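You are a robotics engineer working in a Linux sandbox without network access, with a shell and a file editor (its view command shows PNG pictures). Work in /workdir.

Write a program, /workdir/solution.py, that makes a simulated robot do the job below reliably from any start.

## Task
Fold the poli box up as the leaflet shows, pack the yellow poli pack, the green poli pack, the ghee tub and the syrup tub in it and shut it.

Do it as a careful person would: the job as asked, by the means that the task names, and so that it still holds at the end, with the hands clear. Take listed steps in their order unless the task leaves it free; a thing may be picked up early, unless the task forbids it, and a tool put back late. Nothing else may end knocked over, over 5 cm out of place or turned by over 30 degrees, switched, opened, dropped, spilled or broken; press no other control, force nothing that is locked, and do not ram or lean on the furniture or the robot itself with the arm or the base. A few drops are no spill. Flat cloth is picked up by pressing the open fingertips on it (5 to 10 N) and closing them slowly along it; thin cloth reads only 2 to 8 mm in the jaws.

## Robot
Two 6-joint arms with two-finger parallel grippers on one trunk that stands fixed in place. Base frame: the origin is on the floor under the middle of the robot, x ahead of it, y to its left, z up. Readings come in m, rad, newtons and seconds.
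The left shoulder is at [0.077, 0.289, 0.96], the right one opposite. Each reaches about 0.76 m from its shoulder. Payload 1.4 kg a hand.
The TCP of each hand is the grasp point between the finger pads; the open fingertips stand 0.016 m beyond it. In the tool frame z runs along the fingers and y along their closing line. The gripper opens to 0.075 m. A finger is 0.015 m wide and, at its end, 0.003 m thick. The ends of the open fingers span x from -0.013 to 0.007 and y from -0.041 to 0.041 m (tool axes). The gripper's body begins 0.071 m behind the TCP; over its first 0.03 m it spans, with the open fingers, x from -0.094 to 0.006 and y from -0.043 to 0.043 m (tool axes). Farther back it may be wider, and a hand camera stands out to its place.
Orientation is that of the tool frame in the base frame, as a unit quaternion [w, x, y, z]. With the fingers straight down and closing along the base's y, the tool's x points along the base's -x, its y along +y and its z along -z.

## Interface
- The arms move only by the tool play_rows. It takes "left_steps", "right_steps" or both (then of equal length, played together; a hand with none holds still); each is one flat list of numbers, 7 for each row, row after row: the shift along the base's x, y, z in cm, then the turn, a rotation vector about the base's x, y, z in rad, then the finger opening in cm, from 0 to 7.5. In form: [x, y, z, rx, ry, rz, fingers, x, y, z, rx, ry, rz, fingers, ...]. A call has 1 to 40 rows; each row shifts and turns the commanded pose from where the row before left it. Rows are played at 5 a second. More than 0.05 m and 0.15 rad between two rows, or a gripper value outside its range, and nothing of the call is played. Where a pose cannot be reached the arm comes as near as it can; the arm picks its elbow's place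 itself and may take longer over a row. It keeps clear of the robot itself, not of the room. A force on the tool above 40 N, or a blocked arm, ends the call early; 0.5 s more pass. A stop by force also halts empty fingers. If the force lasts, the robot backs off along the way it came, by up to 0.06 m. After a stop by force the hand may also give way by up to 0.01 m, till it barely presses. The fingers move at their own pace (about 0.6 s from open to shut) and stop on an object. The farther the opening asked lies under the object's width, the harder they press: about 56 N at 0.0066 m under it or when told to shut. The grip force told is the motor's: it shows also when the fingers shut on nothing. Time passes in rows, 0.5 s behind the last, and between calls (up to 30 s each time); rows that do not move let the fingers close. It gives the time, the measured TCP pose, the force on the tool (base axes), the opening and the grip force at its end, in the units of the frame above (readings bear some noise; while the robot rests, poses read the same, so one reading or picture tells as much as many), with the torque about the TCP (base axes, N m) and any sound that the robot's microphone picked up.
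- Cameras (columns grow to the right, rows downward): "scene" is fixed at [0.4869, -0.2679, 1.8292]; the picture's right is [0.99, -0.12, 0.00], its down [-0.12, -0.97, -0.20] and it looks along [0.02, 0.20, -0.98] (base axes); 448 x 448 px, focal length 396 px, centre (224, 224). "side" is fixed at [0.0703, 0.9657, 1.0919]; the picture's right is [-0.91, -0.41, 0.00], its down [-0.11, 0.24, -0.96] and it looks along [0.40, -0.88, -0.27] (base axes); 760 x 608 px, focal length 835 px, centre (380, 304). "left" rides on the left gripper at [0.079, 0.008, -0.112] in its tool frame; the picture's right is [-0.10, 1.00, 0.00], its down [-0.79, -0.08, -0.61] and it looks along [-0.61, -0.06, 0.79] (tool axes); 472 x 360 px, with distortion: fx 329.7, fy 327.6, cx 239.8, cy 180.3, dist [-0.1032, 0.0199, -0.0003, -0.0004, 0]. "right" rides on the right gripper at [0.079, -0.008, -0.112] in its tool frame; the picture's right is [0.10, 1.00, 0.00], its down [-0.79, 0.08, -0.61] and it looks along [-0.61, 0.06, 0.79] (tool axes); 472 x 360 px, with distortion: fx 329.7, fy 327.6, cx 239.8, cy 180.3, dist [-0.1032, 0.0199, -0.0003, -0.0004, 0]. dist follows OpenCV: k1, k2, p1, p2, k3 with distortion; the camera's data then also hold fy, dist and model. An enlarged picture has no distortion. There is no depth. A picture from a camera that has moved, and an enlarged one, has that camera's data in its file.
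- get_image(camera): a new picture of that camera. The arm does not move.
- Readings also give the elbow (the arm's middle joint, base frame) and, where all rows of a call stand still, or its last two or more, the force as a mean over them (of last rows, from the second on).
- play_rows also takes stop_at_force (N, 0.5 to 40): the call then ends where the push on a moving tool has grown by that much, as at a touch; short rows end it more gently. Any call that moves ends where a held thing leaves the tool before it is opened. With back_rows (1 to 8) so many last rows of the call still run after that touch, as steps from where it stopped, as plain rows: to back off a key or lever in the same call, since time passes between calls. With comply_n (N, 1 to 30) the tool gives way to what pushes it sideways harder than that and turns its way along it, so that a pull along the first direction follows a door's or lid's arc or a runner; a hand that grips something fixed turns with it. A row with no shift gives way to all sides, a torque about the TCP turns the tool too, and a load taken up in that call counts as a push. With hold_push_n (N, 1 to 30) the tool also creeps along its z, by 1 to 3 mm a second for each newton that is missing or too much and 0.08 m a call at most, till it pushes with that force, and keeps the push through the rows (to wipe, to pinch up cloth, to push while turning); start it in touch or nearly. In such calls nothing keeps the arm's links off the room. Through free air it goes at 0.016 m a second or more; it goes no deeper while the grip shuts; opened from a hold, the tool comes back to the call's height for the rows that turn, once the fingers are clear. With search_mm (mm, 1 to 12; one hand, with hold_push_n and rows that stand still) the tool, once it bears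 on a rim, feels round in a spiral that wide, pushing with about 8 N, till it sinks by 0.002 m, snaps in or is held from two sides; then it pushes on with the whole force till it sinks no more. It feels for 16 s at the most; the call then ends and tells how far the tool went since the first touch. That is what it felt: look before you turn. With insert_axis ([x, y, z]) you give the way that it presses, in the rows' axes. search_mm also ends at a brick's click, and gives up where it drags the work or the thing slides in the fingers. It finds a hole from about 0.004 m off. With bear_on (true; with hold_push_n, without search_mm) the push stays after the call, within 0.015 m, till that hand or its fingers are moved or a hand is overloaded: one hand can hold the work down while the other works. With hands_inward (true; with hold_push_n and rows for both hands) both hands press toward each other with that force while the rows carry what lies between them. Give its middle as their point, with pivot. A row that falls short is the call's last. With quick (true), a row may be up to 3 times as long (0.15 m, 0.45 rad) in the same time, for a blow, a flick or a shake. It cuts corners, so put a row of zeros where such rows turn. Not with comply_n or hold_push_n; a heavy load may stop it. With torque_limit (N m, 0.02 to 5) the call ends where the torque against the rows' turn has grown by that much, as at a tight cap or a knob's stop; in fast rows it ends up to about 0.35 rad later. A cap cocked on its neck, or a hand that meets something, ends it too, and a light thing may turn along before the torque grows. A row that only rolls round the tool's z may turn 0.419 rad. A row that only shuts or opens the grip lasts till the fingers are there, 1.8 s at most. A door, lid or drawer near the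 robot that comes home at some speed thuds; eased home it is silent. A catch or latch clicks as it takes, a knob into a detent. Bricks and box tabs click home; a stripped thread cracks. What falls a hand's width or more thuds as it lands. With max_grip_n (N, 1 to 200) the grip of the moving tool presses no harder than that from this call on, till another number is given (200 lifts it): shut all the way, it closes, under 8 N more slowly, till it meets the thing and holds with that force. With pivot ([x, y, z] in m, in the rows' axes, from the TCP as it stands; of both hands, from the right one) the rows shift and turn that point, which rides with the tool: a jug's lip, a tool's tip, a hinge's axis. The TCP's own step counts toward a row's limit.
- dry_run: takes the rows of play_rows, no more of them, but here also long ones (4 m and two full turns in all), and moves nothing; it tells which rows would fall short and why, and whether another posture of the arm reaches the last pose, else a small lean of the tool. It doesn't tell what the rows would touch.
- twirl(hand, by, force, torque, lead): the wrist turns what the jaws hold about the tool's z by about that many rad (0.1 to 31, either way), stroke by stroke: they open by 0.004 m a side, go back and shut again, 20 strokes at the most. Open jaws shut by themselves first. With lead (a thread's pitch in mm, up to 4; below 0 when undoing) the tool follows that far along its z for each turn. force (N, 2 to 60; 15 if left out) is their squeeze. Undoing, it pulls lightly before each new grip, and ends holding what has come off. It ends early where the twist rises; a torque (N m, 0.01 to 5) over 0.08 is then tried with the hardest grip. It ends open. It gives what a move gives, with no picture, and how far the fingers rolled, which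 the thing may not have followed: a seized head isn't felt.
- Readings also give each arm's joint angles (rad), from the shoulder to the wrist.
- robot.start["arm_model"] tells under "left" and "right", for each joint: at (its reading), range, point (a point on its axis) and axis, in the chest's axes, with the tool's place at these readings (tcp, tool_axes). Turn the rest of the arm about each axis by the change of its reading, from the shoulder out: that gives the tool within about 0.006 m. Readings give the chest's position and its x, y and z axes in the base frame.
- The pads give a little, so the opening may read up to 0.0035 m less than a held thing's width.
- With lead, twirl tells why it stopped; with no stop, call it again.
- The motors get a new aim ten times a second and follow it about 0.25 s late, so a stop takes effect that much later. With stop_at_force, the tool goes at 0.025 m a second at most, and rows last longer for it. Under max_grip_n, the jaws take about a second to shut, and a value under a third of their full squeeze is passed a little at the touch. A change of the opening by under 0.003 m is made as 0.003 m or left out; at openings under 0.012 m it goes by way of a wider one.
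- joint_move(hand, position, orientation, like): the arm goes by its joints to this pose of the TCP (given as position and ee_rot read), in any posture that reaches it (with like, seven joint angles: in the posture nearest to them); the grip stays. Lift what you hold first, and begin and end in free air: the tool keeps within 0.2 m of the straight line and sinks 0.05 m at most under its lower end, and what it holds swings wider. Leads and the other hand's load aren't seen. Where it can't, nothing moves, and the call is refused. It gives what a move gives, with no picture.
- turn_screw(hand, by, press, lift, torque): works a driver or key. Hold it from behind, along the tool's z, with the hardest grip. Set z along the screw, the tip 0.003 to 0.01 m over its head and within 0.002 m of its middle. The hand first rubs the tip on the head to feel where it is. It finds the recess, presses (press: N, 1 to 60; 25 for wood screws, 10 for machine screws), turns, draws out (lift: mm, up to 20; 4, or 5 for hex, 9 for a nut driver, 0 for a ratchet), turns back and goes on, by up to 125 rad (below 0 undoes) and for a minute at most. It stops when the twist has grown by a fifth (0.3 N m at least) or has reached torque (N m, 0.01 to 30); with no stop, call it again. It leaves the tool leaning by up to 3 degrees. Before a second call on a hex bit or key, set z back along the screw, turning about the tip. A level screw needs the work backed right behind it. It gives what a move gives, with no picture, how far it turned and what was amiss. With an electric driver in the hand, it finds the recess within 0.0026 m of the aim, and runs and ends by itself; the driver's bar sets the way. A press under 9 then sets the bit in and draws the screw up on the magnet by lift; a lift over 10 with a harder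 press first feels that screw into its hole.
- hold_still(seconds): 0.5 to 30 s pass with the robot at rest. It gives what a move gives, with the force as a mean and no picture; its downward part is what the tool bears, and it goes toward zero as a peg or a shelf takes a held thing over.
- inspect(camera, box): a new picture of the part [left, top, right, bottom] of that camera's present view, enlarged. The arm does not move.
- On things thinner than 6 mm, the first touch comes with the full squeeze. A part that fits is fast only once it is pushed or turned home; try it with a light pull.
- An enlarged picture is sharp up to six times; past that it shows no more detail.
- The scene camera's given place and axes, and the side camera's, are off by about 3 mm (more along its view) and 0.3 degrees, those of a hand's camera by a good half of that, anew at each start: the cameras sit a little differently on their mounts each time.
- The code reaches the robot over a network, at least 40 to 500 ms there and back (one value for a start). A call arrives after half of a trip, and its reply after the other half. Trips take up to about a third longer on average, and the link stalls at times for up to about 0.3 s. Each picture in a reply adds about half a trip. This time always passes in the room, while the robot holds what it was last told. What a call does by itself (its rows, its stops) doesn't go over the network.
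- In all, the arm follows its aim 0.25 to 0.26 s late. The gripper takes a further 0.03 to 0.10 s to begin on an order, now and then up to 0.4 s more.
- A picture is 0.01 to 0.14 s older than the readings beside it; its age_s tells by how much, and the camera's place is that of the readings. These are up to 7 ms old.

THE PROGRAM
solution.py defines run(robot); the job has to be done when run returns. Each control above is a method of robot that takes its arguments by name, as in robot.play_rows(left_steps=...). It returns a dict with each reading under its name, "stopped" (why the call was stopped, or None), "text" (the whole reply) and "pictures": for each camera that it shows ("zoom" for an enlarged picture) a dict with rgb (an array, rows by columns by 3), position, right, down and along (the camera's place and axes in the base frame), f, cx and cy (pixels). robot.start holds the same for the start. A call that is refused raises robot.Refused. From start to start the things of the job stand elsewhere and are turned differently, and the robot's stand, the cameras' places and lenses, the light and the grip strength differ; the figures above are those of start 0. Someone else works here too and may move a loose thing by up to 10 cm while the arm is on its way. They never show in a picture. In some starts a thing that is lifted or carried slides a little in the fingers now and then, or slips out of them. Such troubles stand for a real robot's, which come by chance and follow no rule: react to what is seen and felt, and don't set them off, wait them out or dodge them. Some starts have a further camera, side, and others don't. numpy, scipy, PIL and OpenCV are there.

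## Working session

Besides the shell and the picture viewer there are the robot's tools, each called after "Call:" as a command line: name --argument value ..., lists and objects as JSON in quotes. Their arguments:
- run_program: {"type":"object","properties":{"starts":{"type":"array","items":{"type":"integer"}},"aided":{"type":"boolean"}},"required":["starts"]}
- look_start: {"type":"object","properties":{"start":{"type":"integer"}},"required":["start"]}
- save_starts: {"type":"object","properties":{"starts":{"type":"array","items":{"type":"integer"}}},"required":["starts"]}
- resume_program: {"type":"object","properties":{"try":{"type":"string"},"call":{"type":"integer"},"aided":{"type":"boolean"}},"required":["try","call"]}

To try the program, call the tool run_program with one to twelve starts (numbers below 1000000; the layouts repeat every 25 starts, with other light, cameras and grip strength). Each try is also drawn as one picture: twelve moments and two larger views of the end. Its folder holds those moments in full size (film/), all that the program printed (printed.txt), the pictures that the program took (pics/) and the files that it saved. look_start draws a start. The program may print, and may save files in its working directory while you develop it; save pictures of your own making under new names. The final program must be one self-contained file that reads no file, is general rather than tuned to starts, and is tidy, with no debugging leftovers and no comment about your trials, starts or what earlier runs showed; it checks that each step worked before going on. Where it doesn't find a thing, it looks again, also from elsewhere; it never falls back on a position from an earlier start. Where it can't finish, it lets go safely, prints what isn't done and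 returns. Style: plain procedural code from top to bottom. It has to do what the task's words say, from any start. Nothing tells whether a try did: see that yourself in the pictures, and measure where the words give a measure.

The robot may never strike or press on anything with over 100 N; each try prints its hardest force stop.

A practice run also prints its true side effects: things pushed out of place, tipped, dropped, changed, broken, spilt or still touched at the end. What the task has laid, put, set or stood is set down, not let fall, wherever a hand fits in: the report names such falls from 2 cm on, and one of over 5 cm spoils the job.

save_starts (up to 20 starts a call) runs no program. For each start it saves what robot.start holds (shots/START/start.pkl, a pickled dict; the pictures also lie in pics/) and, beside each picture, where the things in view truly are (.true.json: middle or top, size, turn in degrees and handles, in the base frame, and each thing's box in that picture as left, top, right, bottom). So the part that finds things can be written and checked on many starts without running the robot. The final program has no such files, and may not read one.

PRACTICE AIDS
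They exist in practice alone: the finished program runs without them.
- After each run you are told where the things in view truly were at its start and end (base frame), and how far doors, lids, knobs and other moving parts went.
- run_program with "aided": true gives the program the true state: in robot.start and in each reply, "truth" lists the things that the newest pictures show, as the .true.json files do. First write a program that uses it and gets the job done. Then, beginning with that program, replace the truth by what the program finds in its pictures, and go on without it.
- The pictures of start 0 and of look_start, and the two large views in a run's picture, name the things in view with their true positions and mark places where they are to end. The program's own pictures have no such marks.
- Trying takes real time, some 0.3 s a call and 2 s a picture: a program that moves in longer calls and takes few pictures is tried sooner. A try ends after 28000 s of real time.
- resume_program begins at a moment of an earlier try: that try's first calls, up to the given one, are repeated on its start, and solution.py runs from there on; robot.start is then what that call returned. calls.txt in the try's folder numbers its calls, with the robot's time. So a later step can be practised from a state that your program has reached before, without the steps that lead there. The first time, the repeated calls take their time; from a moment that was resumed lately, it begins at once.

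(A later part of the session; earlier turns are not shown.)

```bash
cd /workdir; cat dev/10_geom.py dev/20_arm.py
```

```text
import re

import cv2
import numpy as np
from scipy import ndimage, sparse
from scipy.sparse.csgraph import dijkstra
from scipy.spatial.transform import Rotation

MM = 0.001
HANDS = ("left", "right")
EX, EY, EZ = np.eye(3)
TABLE = 0.74
DOWN = np.diag([-1.0, 1.0, -1.0])
S = {}  # all that is known of the robot and the room


class Trouble(Exception):
    """The job cannot go on."""


class Setback(Exception):
    """A step has gone wrong, and may be tried again."""


# ---------------------------------------------------------------- geometry

def unit(v):
    return np.asarray(v, float) / np.linalg.norm(v)


def rot(v):
    return cv2.Rodrigues(np.asarray(v, float))[0]


def turn(axis, degrees):
    return rot(np.asarray(axis, float) * (degrees * np.pi / 180))


def cross(a, b):
    return a[..., [1, 2, 0]] * b[..., [2, 0, 1]] - a[..., [2, 0, 1]] * b[..., [1, 2, 0]]


def rotvec(R):
    return Rotation.from_matrix(R).as_rotvec()


def from_quat(q):
    return Rotation.from_quat([q[1], q[2], q[3], q[0]]).as_matrix()


# ---------------------------------------------------------------- the blank
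# Box frame: X across, Y from the front wall to the lid, Z up from the table; lengths in mm.

CARD = 3.0


def mirrored(points):
    return [(-x, y) for x, y in points[::-1]]


def both_halves(points):
    return points + mirrored(points)


SIDE = [(91.5, -94), (139.6, -94), (139.6, 94), (91.5, 94)]
FRONT_EAR = [(94.8, -93.3), (94.8, -153), (127.5, -153), (137.7, -133), (137.7, -93.3)]
BACK_EAR = [(137.7, 93.3), (137.7, 128.5), (127.5, 148.3), (94.8, 148.3), (94.8, 93.3)]
WING = [(87, 151), (95, 153), (103, 158.5), (111, 167), (119, 179.5), (127, 195), (127, 305.4), (87, 321)]
# name: parent, point on the crease, axis of folding, outline (anticlockwise)
PANELS = {
    "base": (None, (0, 96.5), -EX, both_halves([(91.5, -96.5), (91.5, 96.5)])),
    "left side": ("base", (-91.5, 0), EY, mirrored(SIDE)),
    "right side": ("base", (91.5, 0), -EY, SIDE),
    "left front ear": ("left side", (0, -93.3), -EX, mirrored(FRONT_EAR)),
    "right front ear": ("right side", (0, -93.3), -EX, FRONT_EAR),
    "left back ear": ("left side", (0, 93.3), EX, mirrored(BACK_EAR)),
    "right back ear": ("right side", (0, 93.3), EX, BACK_EAR),
    "front wall": ("base", (0, -96.5), -EX, both_halves([(92.9, -144.5), (92.9, -96.5)])),
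    "wall top": ("front wall", (0, -144.5), -EX, both_halves([(88.6, -151.5), (89, -144.5)])),
    "inner wall": ("wall top", (0, -151.5), -EX, both_halves(
        [(32.5, -198), (34, -201), (66, -201), (67.5, -198), (85.8, -198), (88.6, -151.5)])),
    "back wall": ("base", (0, 96.5), EX, both_halves([(91.5, 96.5), (91.5, 144.6)])),
    "lid": ("back wall", (0, 144.6), EX, both_halves([(87, 144.6), (87, 327.6)])),
    "left lid wing": ("lid", (-87, 0), EY, mirrored(WING)),
    "right lid wing": ("lid", (87, 0), -EY, WING),
    "lid flap": ("lid", (0, 327.6), EX, both_halves([(82, 327.6), (70.6, 367.5)])),
}
SIDES, WINGS = ("left side", "right side"), ("left lid wing", "right lid wing")
EARS = [name for name in PANELS if name.endswith("ear")]
FRONT, BACK = ("front wall", "wall top", "inner wall"), ("back wall", "lid")
SLOTS = [[(x - 18.5, -92.7), (x - 18.5, -88), (x + 18.5, -88), (x + 18.5, -92.7)] for x in (-50.5, 50.5)]


def panel_frames(angles):
    """For each panel (R, t), which takes its points from the flat blank to the folded box."""
    frames = {}
    for name, (parent, point, axis, _) in PANELS.items():
        R, t = frames.get(parent, (np.eye(3), np.zeros(3)))
        M, p = turn(axis, angles[name]), np.array([*point, CARD / 2])
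        p[1] *= -1 if name == "base" and angles[name] < 0 else 1  # the base tips over its back crease or its front one
        frames[name] = (R @ M, R @ (p - M @ p) + t)
    return frames


def to_world(points, box=None):
    x, y, z, yaw = S["box"] if box is None else box
    return np.asarray(points, float) * MM @ rot(EZ * yaw).T + [x, y, z]


def to_box(points):
    return (np.asarray(points, float) - S["box"][:3]) @ box_axes() / MM


def box_axes():
    return rot(EZ * S["box"][3])


def along_outline(outline, step):
    """Points along a polygon and the outward normals there."""
    points, normals = [], []
    outline = np.array(outline, float)
    for a, b in zip(outline, np.roll(outline, -1, 0)):
        length = np.linalg.norm(b - a)
        if length > 6:
            n = max(1, int(length / step))
            points += [a + (b - a) * (k + 0.5) / n for k in range(n)]
            normals += [np.array([b[1] - a[1], a[0] - b[0]]) / length] * n
    return np.array(points), np.array(normals)


def within(outline, points):
    shape = np.array(outline, np.float32)
    return np.array([cv2.pointPolygonTest(shape, (float(x), float(y)), False) >= 0 for x, y in points])


def flat_edges():
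    """Points and normals along the cut edges of the flat blank."""
    points, normals = [], []
    for _, _, _, outline in PANELS.values():
        p, n = along_outline(outline, 4)
        free = ~np.any([within(panel[3], p + n) for panel in PANELS.values()], 0)
        points.append(p[free])
        normals.append(n[free])
    for slot in SLOTS:
        p, n = along_outline(slot, 2)
        points.append(p)
        normals.append(n)
    points, normals = np.vstack(points), np.vstack(normals)
    return np.c_[points, np.full(len(points), CARD)], np.c_[normals, np.zeros(len(points))]


# ---------------------------------------------------------------- the arms
# A pose is (place of the TCP, tool axes, opening in mm, force and moment that the tool exerts), all as they truly are.

JOINTS = [0, 1, 3, 4, 5, 6]
TIP = 16.0  # mm from the TCP to the fingertips
UPPER_ARM, FOREARM, WRIST_LENGTH, ELBOW_OFFSET = 0.264, 0.2523, 0.074, 0.24
WRIST = np.array([-0.044, 0.0, -0.1663])  # where the last two axes meet, in the tool frame
LINK_WEIGHTS = np.array([0.0, 13.7, 9.8, 4.4, 3.9, 6.9])
STIFFNESS = np.array([80.0, 80.0, 80.0, 10.0, 10.0, 10.0])
FRICTION = np.radians(0.22)  # how far a joint trails its command
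LOAD_FLEX = np.radians([0, 0.01, 0.1, 0.6, 0.6, 0])  # how far a link gives beyond its motor, per N m
NO_LOAD = np.zeros(6)
# An arm's errors: joint offsets, joint flex per N m, shift and turn of the camera on the hand, tilt and shift of the foot.
AS_READ = np.zeros(23)
ARM_GUESS = np.r_[np.radians([0, -0.15, 0.2, 0, 0, 0, 0, 0.05, 0.03, 0.62, 0.9, 0]), 0, 0, 0.001, 0, 0, 0, 0, -0.012, 0, 0, 0.001]
ARM_DOUBT = np.r_[np.radians([0.45, 0.25, 0.35, 2, 1.5, 2, 1e-3, 0.02, 0.08, 0.12, 0.2, 1e-3]),
                  0.001, 0.0013, 0.0025, 0.002, 0.002, 0.002, 0.004, 0.004, 0.007, 0.003, 0.002]


def mount(hand, cal):
    """The place and axes of an arm's foot, and the sense in which its upright joints turn."""
    cal = S["cal"][hand] if cal is None else cal
    return S["feet"][hand][0] + cal[20:], rot([cal[18], cal[19], 0]), S["feet"][hand][1]


def forward(hand, q, cal=None):
    """The tool's place and axes, and the joints' points and axes, at one or many sets of joint angles."""
    foot, M, side = mount(hand, cal)
    ahead, left, up = M.T
    yaw, lean, bend, pitch, sway, roll = np.moveaxis(q, -1, 0)[..., None]
    h, a = np.cos(yaw) * ahead + np.sin(side * yaw) * left, np.cos(yaw) * left - np.sin(side * yaw) * ahead
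    pitch = lean + bend + pitch
    upper, fore, d = (np.sin(t) * h + np.cos(t) * up for t in (lean, lean + bend - ELBOW_OFFSET, pitch))
    n = np.sin(pitch) * up - np.cos(pitch) * h
    z = np.sin(sway) * d + side * np.cos(sway) * a
    y = np.sin(sway) * a - side * np.cos(sway) * d
    c, s = np.cos(roll), np.sin(side * roll)
    R = np.stack([s * y - c * n, c * y + s * n, z], -1)
    points = foot + np.cumsum(np.stack([0 * h, 0.02 * h, UPPER_ARM * upper, FOREARM * fore, WRIST_LENGTH * d, 0 * h], -2), -2)
    return points[..., 5, :] - R @ WRIST, R, points, np.stack([side * up + 0 * h, a, a, a, -side * n, side * z], -2)


def inverse(hand, p, R, cal=None):
    """Joint angles for one or many tool poses, and the room (rad) left to the joints' ends."""
    foot, M, side = mount(hand, cal)
    wrist, R = (p + R @ WRIST - foot) @ M, M.T @ R
    z, h = R[..., 2], wrist * [1, 1, 0]
    h /= np.linalg.norm(h, axis=-1, keepdims=True)
    a = cross(EZ, h)
    pitch = np.arctan2((z * h).sum(-1), z[..., 2]) % (2 * np.pi)
    d = np.sin(pitch)[..., None] * h + np.cos(pitch)[..., None] * EZ
    v = wrist - WRIST_LENGTH * d - 0.02 * h
    span = np.linalg.norm(v, axis=-1)
    lean = np.arctan2((v * h).sum(-1), v[..., 2]) - np.arccos(
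        np.clip((span ** 2 + UPPER_ARM ** 2 - FOREARM ** 2) / (2 * span * UPPER_ARM), -1, 1))
    bend = np.arccos(np.clip((span ** 2 - UPPER_ARM ** 2 - FOREARM ** 2) / (2 * UPPER_ARM * FOREARM), -1, 1))
    n = cross(d, a)
    roll = np.arctan2((R[..., 1] * n).sum(-1), -(R[..., 0] * n).sum(-1))
    q = np.stack([side * np.arctan2(h[..., 1], h[..., 0]), lean, bend + ELBOW_OFFSET, pitch - lean - bend - ELBOW_OFFSET,
                  np.pi / 2 - side * np.arcsin(np.clip((z * a).sum(-1), -1, 1)), side * roll], -1)
    return q, np.minimum(joint_room(hand, q - (S["cal"][hand] if cal is None else cal)[:6]), (UPPER_ARM + FOREARM - span) * 8)


def joint_room(hand, q):
    return np.minimum(q - S["ranges"][hand][:, 0], S["ranges"][hand][:, 1] - q).min(-1)


def jacobian(hand, q):
    p, _, points, axes = forward(hand, q)
    return np.concatenate([cross(axes, p[..., None, :] - points), axes], -1)


def joint_errors(hand, q, load=NO_LOAD, cal=None):
    """By how much the joints truly stand beyond their readings."""
    cal = S["cal"][hand] if cal is None else cal
    p, R, points, axes = forward(hand, q, cal)
    centres = np.vstack([(points[:4] + points[1:5]) / 2, points[5] + np.outer([0.035, 0.065], R[:, 2])])
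    moments = np.cumsum((centres * LINK_WEIGHTS[:, None])[::-1], 0)[::-1]
    weights = np.cumsum(LINK_WEIGHTS[::-1])[::-1]
    torques = (np.cross(moments - points * weights[:, None], -EZ) * axes).sum(1)
    return cal[:6] + cal[6:12] * torques - LOAD_FLEX * (np.c_[np.cross(axes, p - points), axes] @ load)


def joints(hand):
    return np.array(S["reply"][hand + "_joint angles"])[JOINTS]


def read_pose(hand):
    return np.array(S["reply"][hand + "_position"]), from_quat(S["reply"][hand + "_ee_rot"])


def gap(hand):
    return S["reply"][hand + "_finger_gap"] / MM


def felt(hand):
    """The force and moment that the tool exerts, from how far the joints stay behind their commands."""
    q = joints(hand)
    J = jacobian(hand, q)
    torques = STIFFNESS * (inverse(hand, *S["sent"][hand], AS_READ)[0] - q - S["lead"][hand])
    scale = np.diag([1, 1, 1, 0.05, 0.05, 0.05]) * 20
    A = J @ scale / (STIFFNESS * FRICTION)[:, None]
    return scale @ np.linalg.solve(A.T @ A + np.eye(6), A.T @ (torques / (STIFFNESS * FRICTION)))


def true_pose(hand):
    q = joints(hand)
    return forward(hand, q + joint_errors(hand, q, felt(hand)))[:2]


def rebase(hand):
    """Take up the robot's own view that the hand is commanded to where it stands."""
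    S["sent"][hand], S["lead"][hand] = read_pose(hand), np.zeros(6)
    S["aim"][hand] = (*true_pose(hand), S["aim"].get(hand, (0, 0, 75.0))[2], NO_LOAD)
    S["unsure"].add(hand)


def begin(robot):
    start = robot.start
    S.update(robot=robot, reply=start, feet={}, ranges={}, cal={"scene": np.zeros(6)}, aim={}, sent={}, lead={}, unsure=set(),
             clicks=0, alarms=0, room={}, paper={}, sights=[], angles=dict.fromkeys(PANELS, 0.0), goods={}, packed=[], quarters=range(4))
    for hand in HANDS:
        model = start["arm_model"][hand]
        S["feet"][hand] = np.add(start["chest position"], [*model["point"][0][:2], 0]), model["axis"][0][2]
        S["ranges"][hand] = np.array(model["range"])[JOINTS]
        S["cal"][hand] = ARM_GUESS.copy()
        rebase(hand)


def between(a, b, s):
    """The pose at the fraction s of the way from a to b."""
    return a[0] + (b[0] - a[0]) * s, rot(rotvec(b[1] @ a[1].T) * s) @ a[1], a[2] + (b[2] - a[2]) * s, a[3] + (b[3] - a[3]) * s


def line(a, b, step=35.0, rows=1):
    """Rows from pose a to pose b, at most step mm apart."""
    angle = np.linalg.norm(rotvec(b[1] @ a[1].T))
    n = int(np.ceil(max(rows, np.linalg.norm(b[0] - a[0]) / (step * MM), angle / min(0.12, step * 0.012),
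                        np.linalg.norm(b[3][:3] - a[3][:3]) / 1.5)))
    return [between(a, b, (k + 1) / n) for k in range(n)]


def rows_for(hand, poses):
    """The rows that take a hand through poses, allowing for its errors, its softness and its friction."""
    (p0, R0), rows = S["sent"][hand], []
    q = inverse(hand, *S["aim"][hand][:2])[0]
    for p, R, opening, load in poses:
        before, q = q, inverse(hand, p, R)[0]
        S["lead"][hand] = np.clip(S["lead"][hand] + 2 * (q - before), -FRICTION, FRICTION)
        command = q - joint_errors(hand, q, load) + jacobian(hand, q) @ load / STIFFNESS + S["lead"][hand]
        p, R = forward(hand, np.clip(command, S["ranges"][hand][:, 0] + [0, 0, 0.3, 0, 0, 0], S["ranges"][hand][:, 1]), AS_READ)[:2]
        shift, spin = p - p0, rotvec(R @ R0.T)
        shift *= min(1.0, 0.049 / (np.linalg.norm(shift) + 1e-9))
        spin *= min(1.0, 0.148 / (np.linalg.norm(spin) + 1e-9))
        rows += [*(shift * 100), *spin, np.clip(opening / 10, 0, 7.5)]
        p0, R0 = p0 + shift, rot(spin) @ R0
    S["sent"][hand], S["aim"][hand] = (p0, R0), poses[-1]
    return [float(v) for v in rows]


def play(paths, carrying=False, **options):
    """Move the hands through poses, one a row. A move that is cut short is a setback."""
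    count, first = max(len(path) for path in paths.values()), 0
    while first < count:
        rows = range(first, min(first + 40, count))
        steps = {hand + "_steps": rows_for(hand, [path[min(k, len(path) - 1)] for k in rows]) for hand, path in paths.items()}
        reply = S["reply"] = S["robot"].play_rows(**steps, **options)
        S["clicks"] += sum(line.count("click") for line in reply["text"].splitlines() if line.startswith("heard"))
        first += len(rows)
        if reply["stopped"] or "hand out of reach" in reply["text"]:
            for hand in paths:
                rebase(hand)
            row = re.search(r"stopped in row (\d+).*left the tool", reply["text"])
            if carrying or not row:
                raise Setback(reply["stopped"] or "a pose was out of reach")
            first = rows[0] + int(row[1])


def move(hand, *poses, step=35.0, rows=1, **options):
    path, last = [], S["aim"][hand]
    for pose in poses:
        path += line(last, pose, step, rows)
        last = pose
    play({hand: path}, **options)


def tool(point, axes, opening, at=(0, 0, TIP), force=(0, 0, 0), moment=(0, 0, 0)):
    """The pose that has the tool's point `at` (mm) at `point` and exerts a force there; all else in the box frame."""
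    B, arm = box_axes(), axes @ np.asarray(at, float)
    load = np.r_[B @ force, B @ (cross(arm * MM, np.asarray(force)) + moment)]
    return to_world(np.asarray(point, float) - arm), B @ axes, float(opening), load


def heading(hand, p):
    v = p - S["feet"][hand][0]
    return np.degrees(np.arctan2(v[1], v[0]))


def pose_at(hand, q, opening):
    return (*forward(hand, q)[:2], opening, NO_LOAD)


def swing(hand, q0, q1, opening):
    """Rows that turn the joints evenly from q0 to q1."""
    way = np.linalg.norm(forward(hand, q0)[0] - forward(hand, q1)[0])
    n = int(np.ceil(max(way / 0.03, np.abs(q1 - q0).sum() / 0.16, np.abs(q1 - q0).max() / 0.1, 1)))
    return [pose_at(hand, q0 + (q1 - q0) * (k + 1) / n, opening) for k in range(n)]


def raised(pose, height):
    return pose[0] + EZ * max(0.0, TABLE + height * MM - pose[0][2]), pose[1], pose[2], NO_LOAD
```

```bash
cd /workdir; cat dev/25_plan.py dev/30_see.py
```

```text
# ---------------------------------------------------------------- keeping clear
# The arms are modelled as balls, obstacles as convex solids (A, b), which hold the points x with A x <= b.

# x, y, z and radius in the tool frame (mm); a finger's y counts from its pad
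FINGER_BALLS = np.array([
    (-1, 2, 11, 5), (3, 3, -2, 5), (-17, 3, -1, 6), (2, 5, -20, 7), (-31, 5, -19, 8), (0, 7, -40, 9), (-24, 7, -42, 12),
    (-48, 7, -36, 10), (-70, 8, -52, 11), (-88, 9, -58, 11), (-6, 11, -60, 14)], float)
HAND_BALLS = np.array([
    (-10, 30, -80, 20), (-10, -30, -80, 20), (-80, 32, -76, 22), (-80, -32, -76, 22), (-44, 24, -80, 24), (-44, -24, -80, 24),
    (-44, 0, -118, 33), (-74, 0, -98, 20), (88, 0, -113, 24), (48, 0, -119, 12), (12, 0, -124, 12)], float)
RADII = MM * np.r_[FINGER_BALLS[:, 3], FINGER_BALLS[:, 3], HAND_BALLS[:, 3], 35, 42, 50, 36, 36, 36, 42, 58, 58, [42] * 5]
UPPER = -5  # the last balls are the upper arm's
TIP_BALLS = [0, len(FINGER_BALLS)]
BIG_BALLS = np.r_[TIP_BALLS, 6, 6 + len(FINGER_BALLS), np.flatnonzero(RADII > 0.0125)]
FRONT_BALLS = np.arange(2 * len(FINGER_BALLS) + len(HAND_BALLS))
PARKED = np.array([-0.5, -0.55, 1.28, 1.45, np.pi / 2, 0.0])


def other(hand):
    return HANDS[1 - HANDS.index(hand)]


def block(centre, axes, half):
    A = np.vstack([axes.T, -axes.T])
    return A, A @ centre + np.r_[half, half]


SHELF = block(np.array([0.06, 0, 0.841]), np.eye(3), [0.12, 0.438, 0.063])


def slab(name, frames):
    """A panel of the box as an obstacle."""
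    outline = cv2.convexHull(np.array(PANELS[name][3], np.float32))[:, 0].astype(float)
    sides = np.roll(outline, -1, 0) - outline
    A = np.vstack([np.c_[sides[:, 1], -sides[:, 0], 0 * sides[:, 0]] / np.linalg.norm(sides, axis=1)[:, None], EZ, -EZ])
    b = np.r_[(A[:-2, :2] * outline).sum(1), CARD, 0] * MM
    R, t = frames[name]
    A = A @ (box_axes() @ R).T
    return A, b + A @ to_world(t)


def panels(skip=(), **changes):
    """The raised panels as obstacles."""
    frames = panel_frames({**S["angles"], **changes})
    return [slab(name, frames) for name, (R, t) in frames.items() if name not in skip and (R[2, 2] < 0.99 or t[2] > 8)]


def sweeping(states, touched=(), skip=()):
    """The panels as obstacles that change from pose to pose; the fingers may meet those that are touched."""
    frames = [panel_frames({**S["angles"], **state}) for state in states]
    raised = [name for name in PANELS if name not in skip and any(f[name][0][2, 2] < 0.99 or f[name][1][2] > 8 for f in frames)]
    slabs = {name: [np.array(a) for a in zip(*(slab(name, f) for f in frames))] for name in raised}
    return [(A, b, 2 * len(FINGER_BALLS) * (name in touched)) for name, (A, b) in slabs.items()]


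def balls(hand, q, opening, cal=None):
    """The middles of the arm's balls, at one or many sets of joint angles."""
    p, R, points, axes = forward(hand, q, cal)
    finger = FINGER_BALLS[:, :3] + np.asarray(opening, float)[..., None, None] / 2 * EY
    local = np.concatenate([finger, finger * [1, -1, 1], HAND_BALLS[:, :3] + 0 * finger[..., :1, :]], -2) * MM
    elbow, knuckle, wrist = (points[..., k, :] for k in (2, 3, 4))
    above = cross(knuckle - elbow, axes[..., 1, :]) / FOREARM
    links = [wrist, wrist - S["feet"][hand][1] * 0.066 * axes[..., 4, :], knuckle + 0.15 * (wrist - knuckle)]
    links += [knuckle + (elbow - knuckle) * s + max(0.018, 0.04 * s * (s < 1)) * above for s in (0.15, 0.3, 0.45, 0.6, 0.8, 1)]
    links += [elbow + (points[..., 1, :] - elbow) * s for s in (0.15, 0.4, 0.65, 0.9, 1.15)]
    return np.concatenate([p[..., None, :] + local @ np.swapaxes(R, -1, -2), np.stack(links, -2)], -2)


def distance(middles, solid):
    A, b, first = (*solid, 0)[:3]
    return ((A @ middles[..., first:UPPER, :].swapaxes(-1, -2) - b[..., None]).max(-2) - RADII[first:UPPER]).min(-1)


def squares(a, b):
    """The squared distances between two sets of points."""
    return (a * a).sum(-1)[..., None] + (b * b).sum(-1)[..., None, :] - 2 * a @ b.swapaxes(-1, -2)


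def stacked(paths):
    return [np.array([[pose[k] for pose in path] for path in paths]) for k in range(4)]


def assess(hand, p, R, opening, load, solids):
    """For paths of equal length: the least clearance (mm), and the balls as they stand and as they are commanded."""
    q, room = inverse(hand, p, R)
    loaded_q = q + (jacobian(hand, q) @ load[..., None])[..., 0] / STIFFNESS
    command = loaded_q - S["cal"][hand][:6]
    room = np.minimum(room, joint_room(hand, command))
    middles, sent = balls(hand, q, opening), balls(hand, command, opening, AS_READ)
    height, index = middles[..., 2] - RADII - TABLE, cells(middles)
    own = np.sqrt(squares(middles[..., UPPER + 1:, :], middles[..., FRONT_BALLS, :]).min(-2))
    gaps = [(room - 0.03) * 0.25, (room > 0.03) - 0.5, 2 * (0.1 - np.linalg.norm(forward(hand, loaded_q)[0] - p, axis=-1)),
            np.delete(height, TIP_BALLS, -1).min(-1) + 0.012, (own - RADII[FRONT_BALLS]).min(-1) - 0.05,
            np.where(height < 0.006, 2 * S["top"][index] * MM - 0.01, 1).min(-1),
            np.maximum(S["clutter"][index] * MM - RADII, height - 0.11).min(-1), distance(sent, SHELF) - 0.012]
    gaps += [distance(middles, solid) for solid in (SHELF, *S["room"].values(), *solids)]
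    return np.min([g.min(1) for g in gaps], 0) / MM, np.stack([middles, sent], 2).reshape(len(p), -1, len(RADII), 3)


def apart(one, many):
    """The least distance (mm) between the balls of one path and those of each of many paths."""
    a, b = (np.float32(middles[..., BIG_BALLS, :] - [0.4, 0, TABLE]) for middles in (one, many))
    d = np.sqrt(np.abs(squares(a, b.reshape(-1, 3)).min(0))) - RADII[BIG_BALLS, None].astype(np.float32)
    return (d.min(0).reshape(b.shape[:-1]) - RADII[BIG_BALLS]).min((1, 2)) / MM


def rank(options, solids, least=0, enough=20):
    """Options are (cost, hand, path, details). Gives those that are clear, best first, with merit and balls."""
    ranked = []
    for hand in HANDS:
        own = [option for option in options if option[1] == hand]
        if own:
            gaps, middles = assess(hand, *stacked([option[2] for option in own]), solids)
            ranked += [(min(g, enough) - option[0], option, m) for g, m, option in zip(gaps, middles, own) if g > least]
    return sorted(ranked, key=lambda entry: -entry[0])


def choose(works, holds):
    """The best pair of ranked options, one for each hand, in which the arms keep apart and the blank does not spin."""
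    best = (-np.inf, None, None)
    for hand in HANDS:
        partners = [entry for entry in holds if entry[1][1] != hand]
        if not partners:
            continue
        merits, middles = np.array([entry[0] for entry in partners]), np.array([entry[2] for entry in partners])
        for merit, option, own in [entry for entry in works if entry[1][1] == hand][:40]:
            twist = np.abs([cross(p - middles[:, 0, 0], load[:3])[:, 2] + load[5] for p, _, _, load in option[2]]).max(0)
            total = merit + merits - 40 * np.maximum(twist - 0.2, 0)
            fit = np.flatnonzero((twist < 0.5) & (total + 30 > best[0]))[:250]
            if len(fit):
                gaps = apart(own[2 * partners[0][1][3][2]:], middles[fit])
                total = np.where(gaps > 4, total[fit] + np.minimum(gaps, 30), -np.inf)
                if total.max() > best[0]:
                    best = total.max(), option, partners[fit[total.argmax()]][1]
    return best


def plan(works, obstacles, holds=None, hold_obstacles=(), *shapes):
    """The merit of the best way to do a job, and its options for the working hand and for the holding one.

    A job is the options and obstacles for the working hand, a function that gives the options for the holding
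    hand, that hand's obstacles, and then the shapes through which the box passes.
    """
    ranked = rank(works, [*obstacles, tray_solid()])
    if not ranked or (elbow_room("box", S["box"][None], swept(shapes), None, shapes) if shapes else footing("box", S["box"][None])) < 3:
        return -np.inf, None, None
    return choose(ranked, rank(holds(), [*hold_obstacles, tray_solid()])) if holds else (ranked[0][0] + 50, ranked[0][1], None)


def standing(hand):
    p, R, opening, _ = S["aim"][hand]
    return balls(hand, inverse(hand, p, R)[0], opening)[None, None]


def travel(hand, pose, height=90, thing=None, **options):
    """Go up, across by the joints, and down to a pose, by the lowest way that is clear, if the thing is still there."""
    start, rng = S["aim"][hand], np.random.default_rng(0)
    low, high = S["ranges"][hand].T + S["cal"][hand][:6] + [[0.04, 0.04, 0.42, 0.04, 0.04, 0.04], [-0.04] * 6]
    solids = [SHELF, *S["room"].values(), *(panels() if "box" in S else [])]
    lifts, best = height + np.array([0, 50, 110, 170]), (-np.inf, None)
    for k in range(300):
        ends = lifts[[k // 3] * 2] if k < 12 else rng.choice(lifts, 2)
        q0, q1 = (np.clip(inverse(hand, *raised(a, lift)[:2])[0], low, high) for a, lift in zip((start, pose), ends))
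        middle = (q0 + q1) / 2
        via = (middle, middle - [0, 0.35, 0, -0.2, 0, 0], (middle + PARKED) / 2)[k % 3] + rng.normal(0, 0.3, 6) * (k >= 12)
        via = np.clip(via, low + 0.06, high - 0.06)
        across = swing(hand, q0, via, pose[2]) + swing(hand, via, q1, pose[2])
        p, R, opening, _ = (a[0] for a in stacked([across]))
        middles = balls(hand, inverse(hand, p, R)[0], opening)
        gaps = [distance(middles, solid).min() for solid in solids] + [(middles[..., 2] - RADII).min() - TABLE - 0.025]
        gaps += [(p @ A.T - b).max(-1).min() - 0.045 for A, b in solids if options.get("carrying")]
        clear = min(min(gaps) / MM, apart(middles, standing(other(hand)))[0], 25)
        if clear > best[0] + 2:
            best = clear, line(start, pose_at(hand, q0, start[2])) + across
        if best[0] > 22 - k / 12:
            break
    if best[0] < 5:
        print("tight travel", hand, best[0])
    if thing:
        play({hand: best[1]})
        make_sure(thing)
    play({hand: best[1] * (not thing) + line(best[1][-1], pose, 25)}, **options)


def park(hand):
    """Lift the hand and put it out of the way."""
    goal = pose_at(hand, PARKED, S["aim"][hand][2])
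    if np.linalg.norm(goal[0] - S["aim"][hand][0]) > MM:
        travel(hand, goal, 130)
    p, R = S["sent"][hand]
    if hand in S["unsure"] or np.linalg.norm(p - read_pose(hand)[0]) > 0.012:
        S["reply"] = S["robot"].joint_move(hand=hand, position=p.tolist(), like=S["reply"][hand + "_joint angles"],
                                           orientation=np.roll(Rotation.from_matrix(R).as_quat(), 1).tolist())
        S["unsure"].discard(hand)


def let_go():
    """From whatever state: take off all load, open the fingers, draw them back and park the hands."""
    for _ in range(4):
        try:
            for hand in sorted(HANDS, key=lambda hand: -S["aim"][hand][0][2]):
                p, R, opening, _ = S["aim"][hand]
                if p[2] < TABLE + 0.3:
                    move(hand, (p, R, opening, NO_LOAD), max_grip_n=200)
                    opening = opening if gap(hand) < 1 else gap(hand) + 12
                    play({hand: [(p, R, opening, NO_LOAD)] * 3})
                    back = p + (EZ - 3 * R[:, 2]) * 0.01
                    if inverse(hand, back, R)[1] > 0.03:
                        move(hand, (back, R, opening, NO_LOAD), step=10)
                park(hand)
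            return
        except Setback as reason:
            print("while drawing back:", reason)
    raise Trouble("the hands cannot get clear")


def retract():
    """Draw both hands up from where they start, and turn them aside."""
    paths = {}
    for hand in HANDS:
        high = np.r_[joints(hand)[0], PARKED[1:]]
        paths[hand] = swing(hand, joints(hand), high, 75.0) + swing(hand, high, PARKED, 75.0)
    play(paths)
    for hand in HANDS:
        park(hand)

# ---------------------------------------------------------------- pictures

def camera_of(picture):
    cam = dict(picture)
    cam["position"] = np.array(picture["position"], float)
    cam["axes"] = Rotation.from_matrix(np.array([picture[k] for k in ("right", "down", "along")], float).T).as_matrix()
    return cam


def moved(cam, M, t):
    return dict(cam, position=M @ cam["position"] + t, axes=M @ cam["axes"])


def nudged(cam, v):
    """The camera shifted and turned by v, in its own axes."""
    return dict(cam, position=cam["position"] + cam["axes"] @ v[:3], axes=cam["axes"] @ rot(v[3:]))


def project(cam, points):
    """Pixel indices of points; those far outside the view land outside the picture."""
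    d = (points - cam["position"]) @ cam["axes"]
    depth = np.maximum(d[..., 2], 0.005)
    x, y = d[..., 0] / depth, d[..., 1] / depth
    if cam.get("dist") is not None:
        r2 = np.minimum(x * x + y * y, 1.6)
        gain = 1 + cam["dist"][0] * r2 + cam["dist"][1] * r2 * r2
        x, y = x * gain, y * gain
    return np.stack([cam["f"] * x + cam["cx"] - 0.5, cam.get("fy", cam["f"]) * y + cam["cy"] - 0.5], -1)


def sample(image, uv):
    return ndimage.map_coordinates(image, [uv[..., 1], uv[..., 0]], order=1)


def gripper_parts(opening):
    """Corners (tool frame, mm) of convex pieces that make up the gripper."""
    parts = []
    for s in (-1, 1):
        g = opening / 2
        parts.append([(x, s * (g + y), z) for x, y, z in (
            (-8, 0, 16), (6, 0, 16), (-8, 3, 16), (6, 3, 16), (-56, 0, -37), (-56, 16, -37),
            (8, 0, -71), (8, 26, -71), (-94, 0, -71), (-94, 26, -71), (-94, 0, -58), (-94, 26, -58))])
    parts.append([(x, y, z) for x in (-94, 8) for y in (-52, 52) for z in (-71, -100)])
    return [np.array(part, float) for part in parts]


def paint(mask, cam, corners):
    """Mark what a convex thing covers in a picture."""
    points = np.vstack([np.linspace(a, b, 4) for a in corners for b in corners])
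    points = points[(points - cam["position"]) @ cam["axes"][:, 2] > 0.012]
    if len(points) > 2:
        hull = cv2.convexHull(np.clip(project(cam, points), -3000, 3000).astype(np.int32))
        cv2.fillConvexPoly(mask, hull, 1)


def hand_picture(hand):
    """A picture of a hand's camera, placed by the readings, with its own fingers masked."""
    cam = camera_of(S["robot"].get_image(camera=hand)["pictures"][hand])
    p, R = read_pose(hand)
    mask = np.zeros(cam["rgb"].shape[:2], np.uint8)
    for part in gripper_parts(gap(hand)):
        paint(mask, cam, p + part * MM @ R.T)
    cam.update(hand=hand, q=joints(hand), tool=(p, R), hidden=cv2.dilate(mask, np.ones((15, 15))) > 0)
    return cam


def corrected(cam, cal=None):
    """A camera put where it truly is."""
    if "hand" in cam:
        cal = S["cal"][cam["hand"]] if cal is None else cal
        p0, R0 = cam["tool"]
        p1, R1 = forward(cam["hand"], cam["q"] + joint_errors(cam["hand"], cam["q"], cal=cal), cal)[:2]
        return nudged(moved(cam, R1 @ R0.T, p1 - R1 @ R0.T @ p0), cal[12:18])
    return nudged(cam, S["cal"]["scene"] if cal is None else cal)


def scene_picture(points=None):
    """A picture of the scene camera, enlarged to the given points."""
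    if points is None:
        cam = camera_of(S["robot"].get_image(camera="scene")["pictures"]["scene"])
    else:
        uv = project(S["scene"], points)
        size = S["scene"]["rgb"].shape[0]
        half = int(np.clip((uv.max(0) - uv.min(0)).max() / 2 + 6, size / 12, size / 2))
        u, v = np.clip((uv.max(0) + uv.min(0)) / 2, half, size - half).astype(int).tolist()
        reply = S["robot"].inspect(camera="scene", box=[u - half, v - half, u + half, v + half])
        cam = camera_of(reply["pictures"]["zoom"])
    return dict(cam, hidden=robot_mask(cam))


def slopes(cam, blur=0.8):
    """The gradient of the logarithm of the blue channel, in which card stands out against wood."""
    gy, gx = np.gradient(ndimage.gaussian_filter(np.log(cam["rgb"][..., 2].astype(np.float32) + 20), blur))
    gx[cam["hidden"]] = gy[cam["hidden"]] = 0
    return gx, gy


PLAN = (0.0, -0.8, 0.003, 334, 534)  # the table plan: x and y of its corner, m a cell, cells along x and y


def plan_points(z):
    x, y = np.meshgrid(np.arange(PLAN[3]), np.arange(PLAN[4]), indexing="ij")
    return np.stack([PLAN[0] + x * PLAN[2], PLAN[1] + y * PLAN[2], np.full(x.shape, z)], -1)


def plan_view(cam, z):
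    """The picture laid on the level plane at height z."""
    uv = project(cam, plan_points(z)).astype(np.float32)
    return cv2.remap(np.ascontiguousarray(cam["rgb"]), uv[..., 0], uv[..., 1], cv2.INTER_LINEAR).astype(np.float32)


def find_blank(cam, table):
    """Search the whole table for the flat blank's outline. Gives its pose and how well it fits."""
    view = plan_view(cam, table + CARD * MM)
    pale = ndimage.gaussian_filter(np.log((view[..., 2] + 8) / (view[..., 0] + 8)) + 0.4 * np.log(view[..., 1] + 8), 0.7)
    dark = ndimage.binary_dilation(view.max(2) < 40, iterations=1)
    gx, gy = np.gradient(pale)
    weight = ~dark / np.sqrt(gx ** 2 + gy ** 2 + 0.04 ** 2)
    gx, gy = (np.pad(g * weight, 140).astype(np.float32) for g in (gx, gy))
    points, normals = flat_edges()
    best = (-1.0, None)
    for degrees in np.arange(-180, 180, 2.0):
        M = turn(EZ, degrees)
        cells, n = np.round(points @ M.T * MM / PLAN[2]).astype(int) + 140, normals @ M.T
        score = 0
        for g, k in ((gx, 0), (gy, 1)):
            kernel = np.zeros((281, 281), np.float32)
            np.add.at(kernel, (cells[:, 0], cells[:, 1]), -n[:, k])
            score = score + cv2.matchTemplate(g, kernel, cv2.TM_CCORR)
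        i, j = np.unravel_index(score.argmax(), score.shape)
        if score[i, j] > best[0]:
            best = score[i, j], np.array([PLAN[0] + i * PLAN[2], PLAN[1] + j * PLAN[2], table, np.radians(degrees)])
    return best[1], best[0] / len(points)
```

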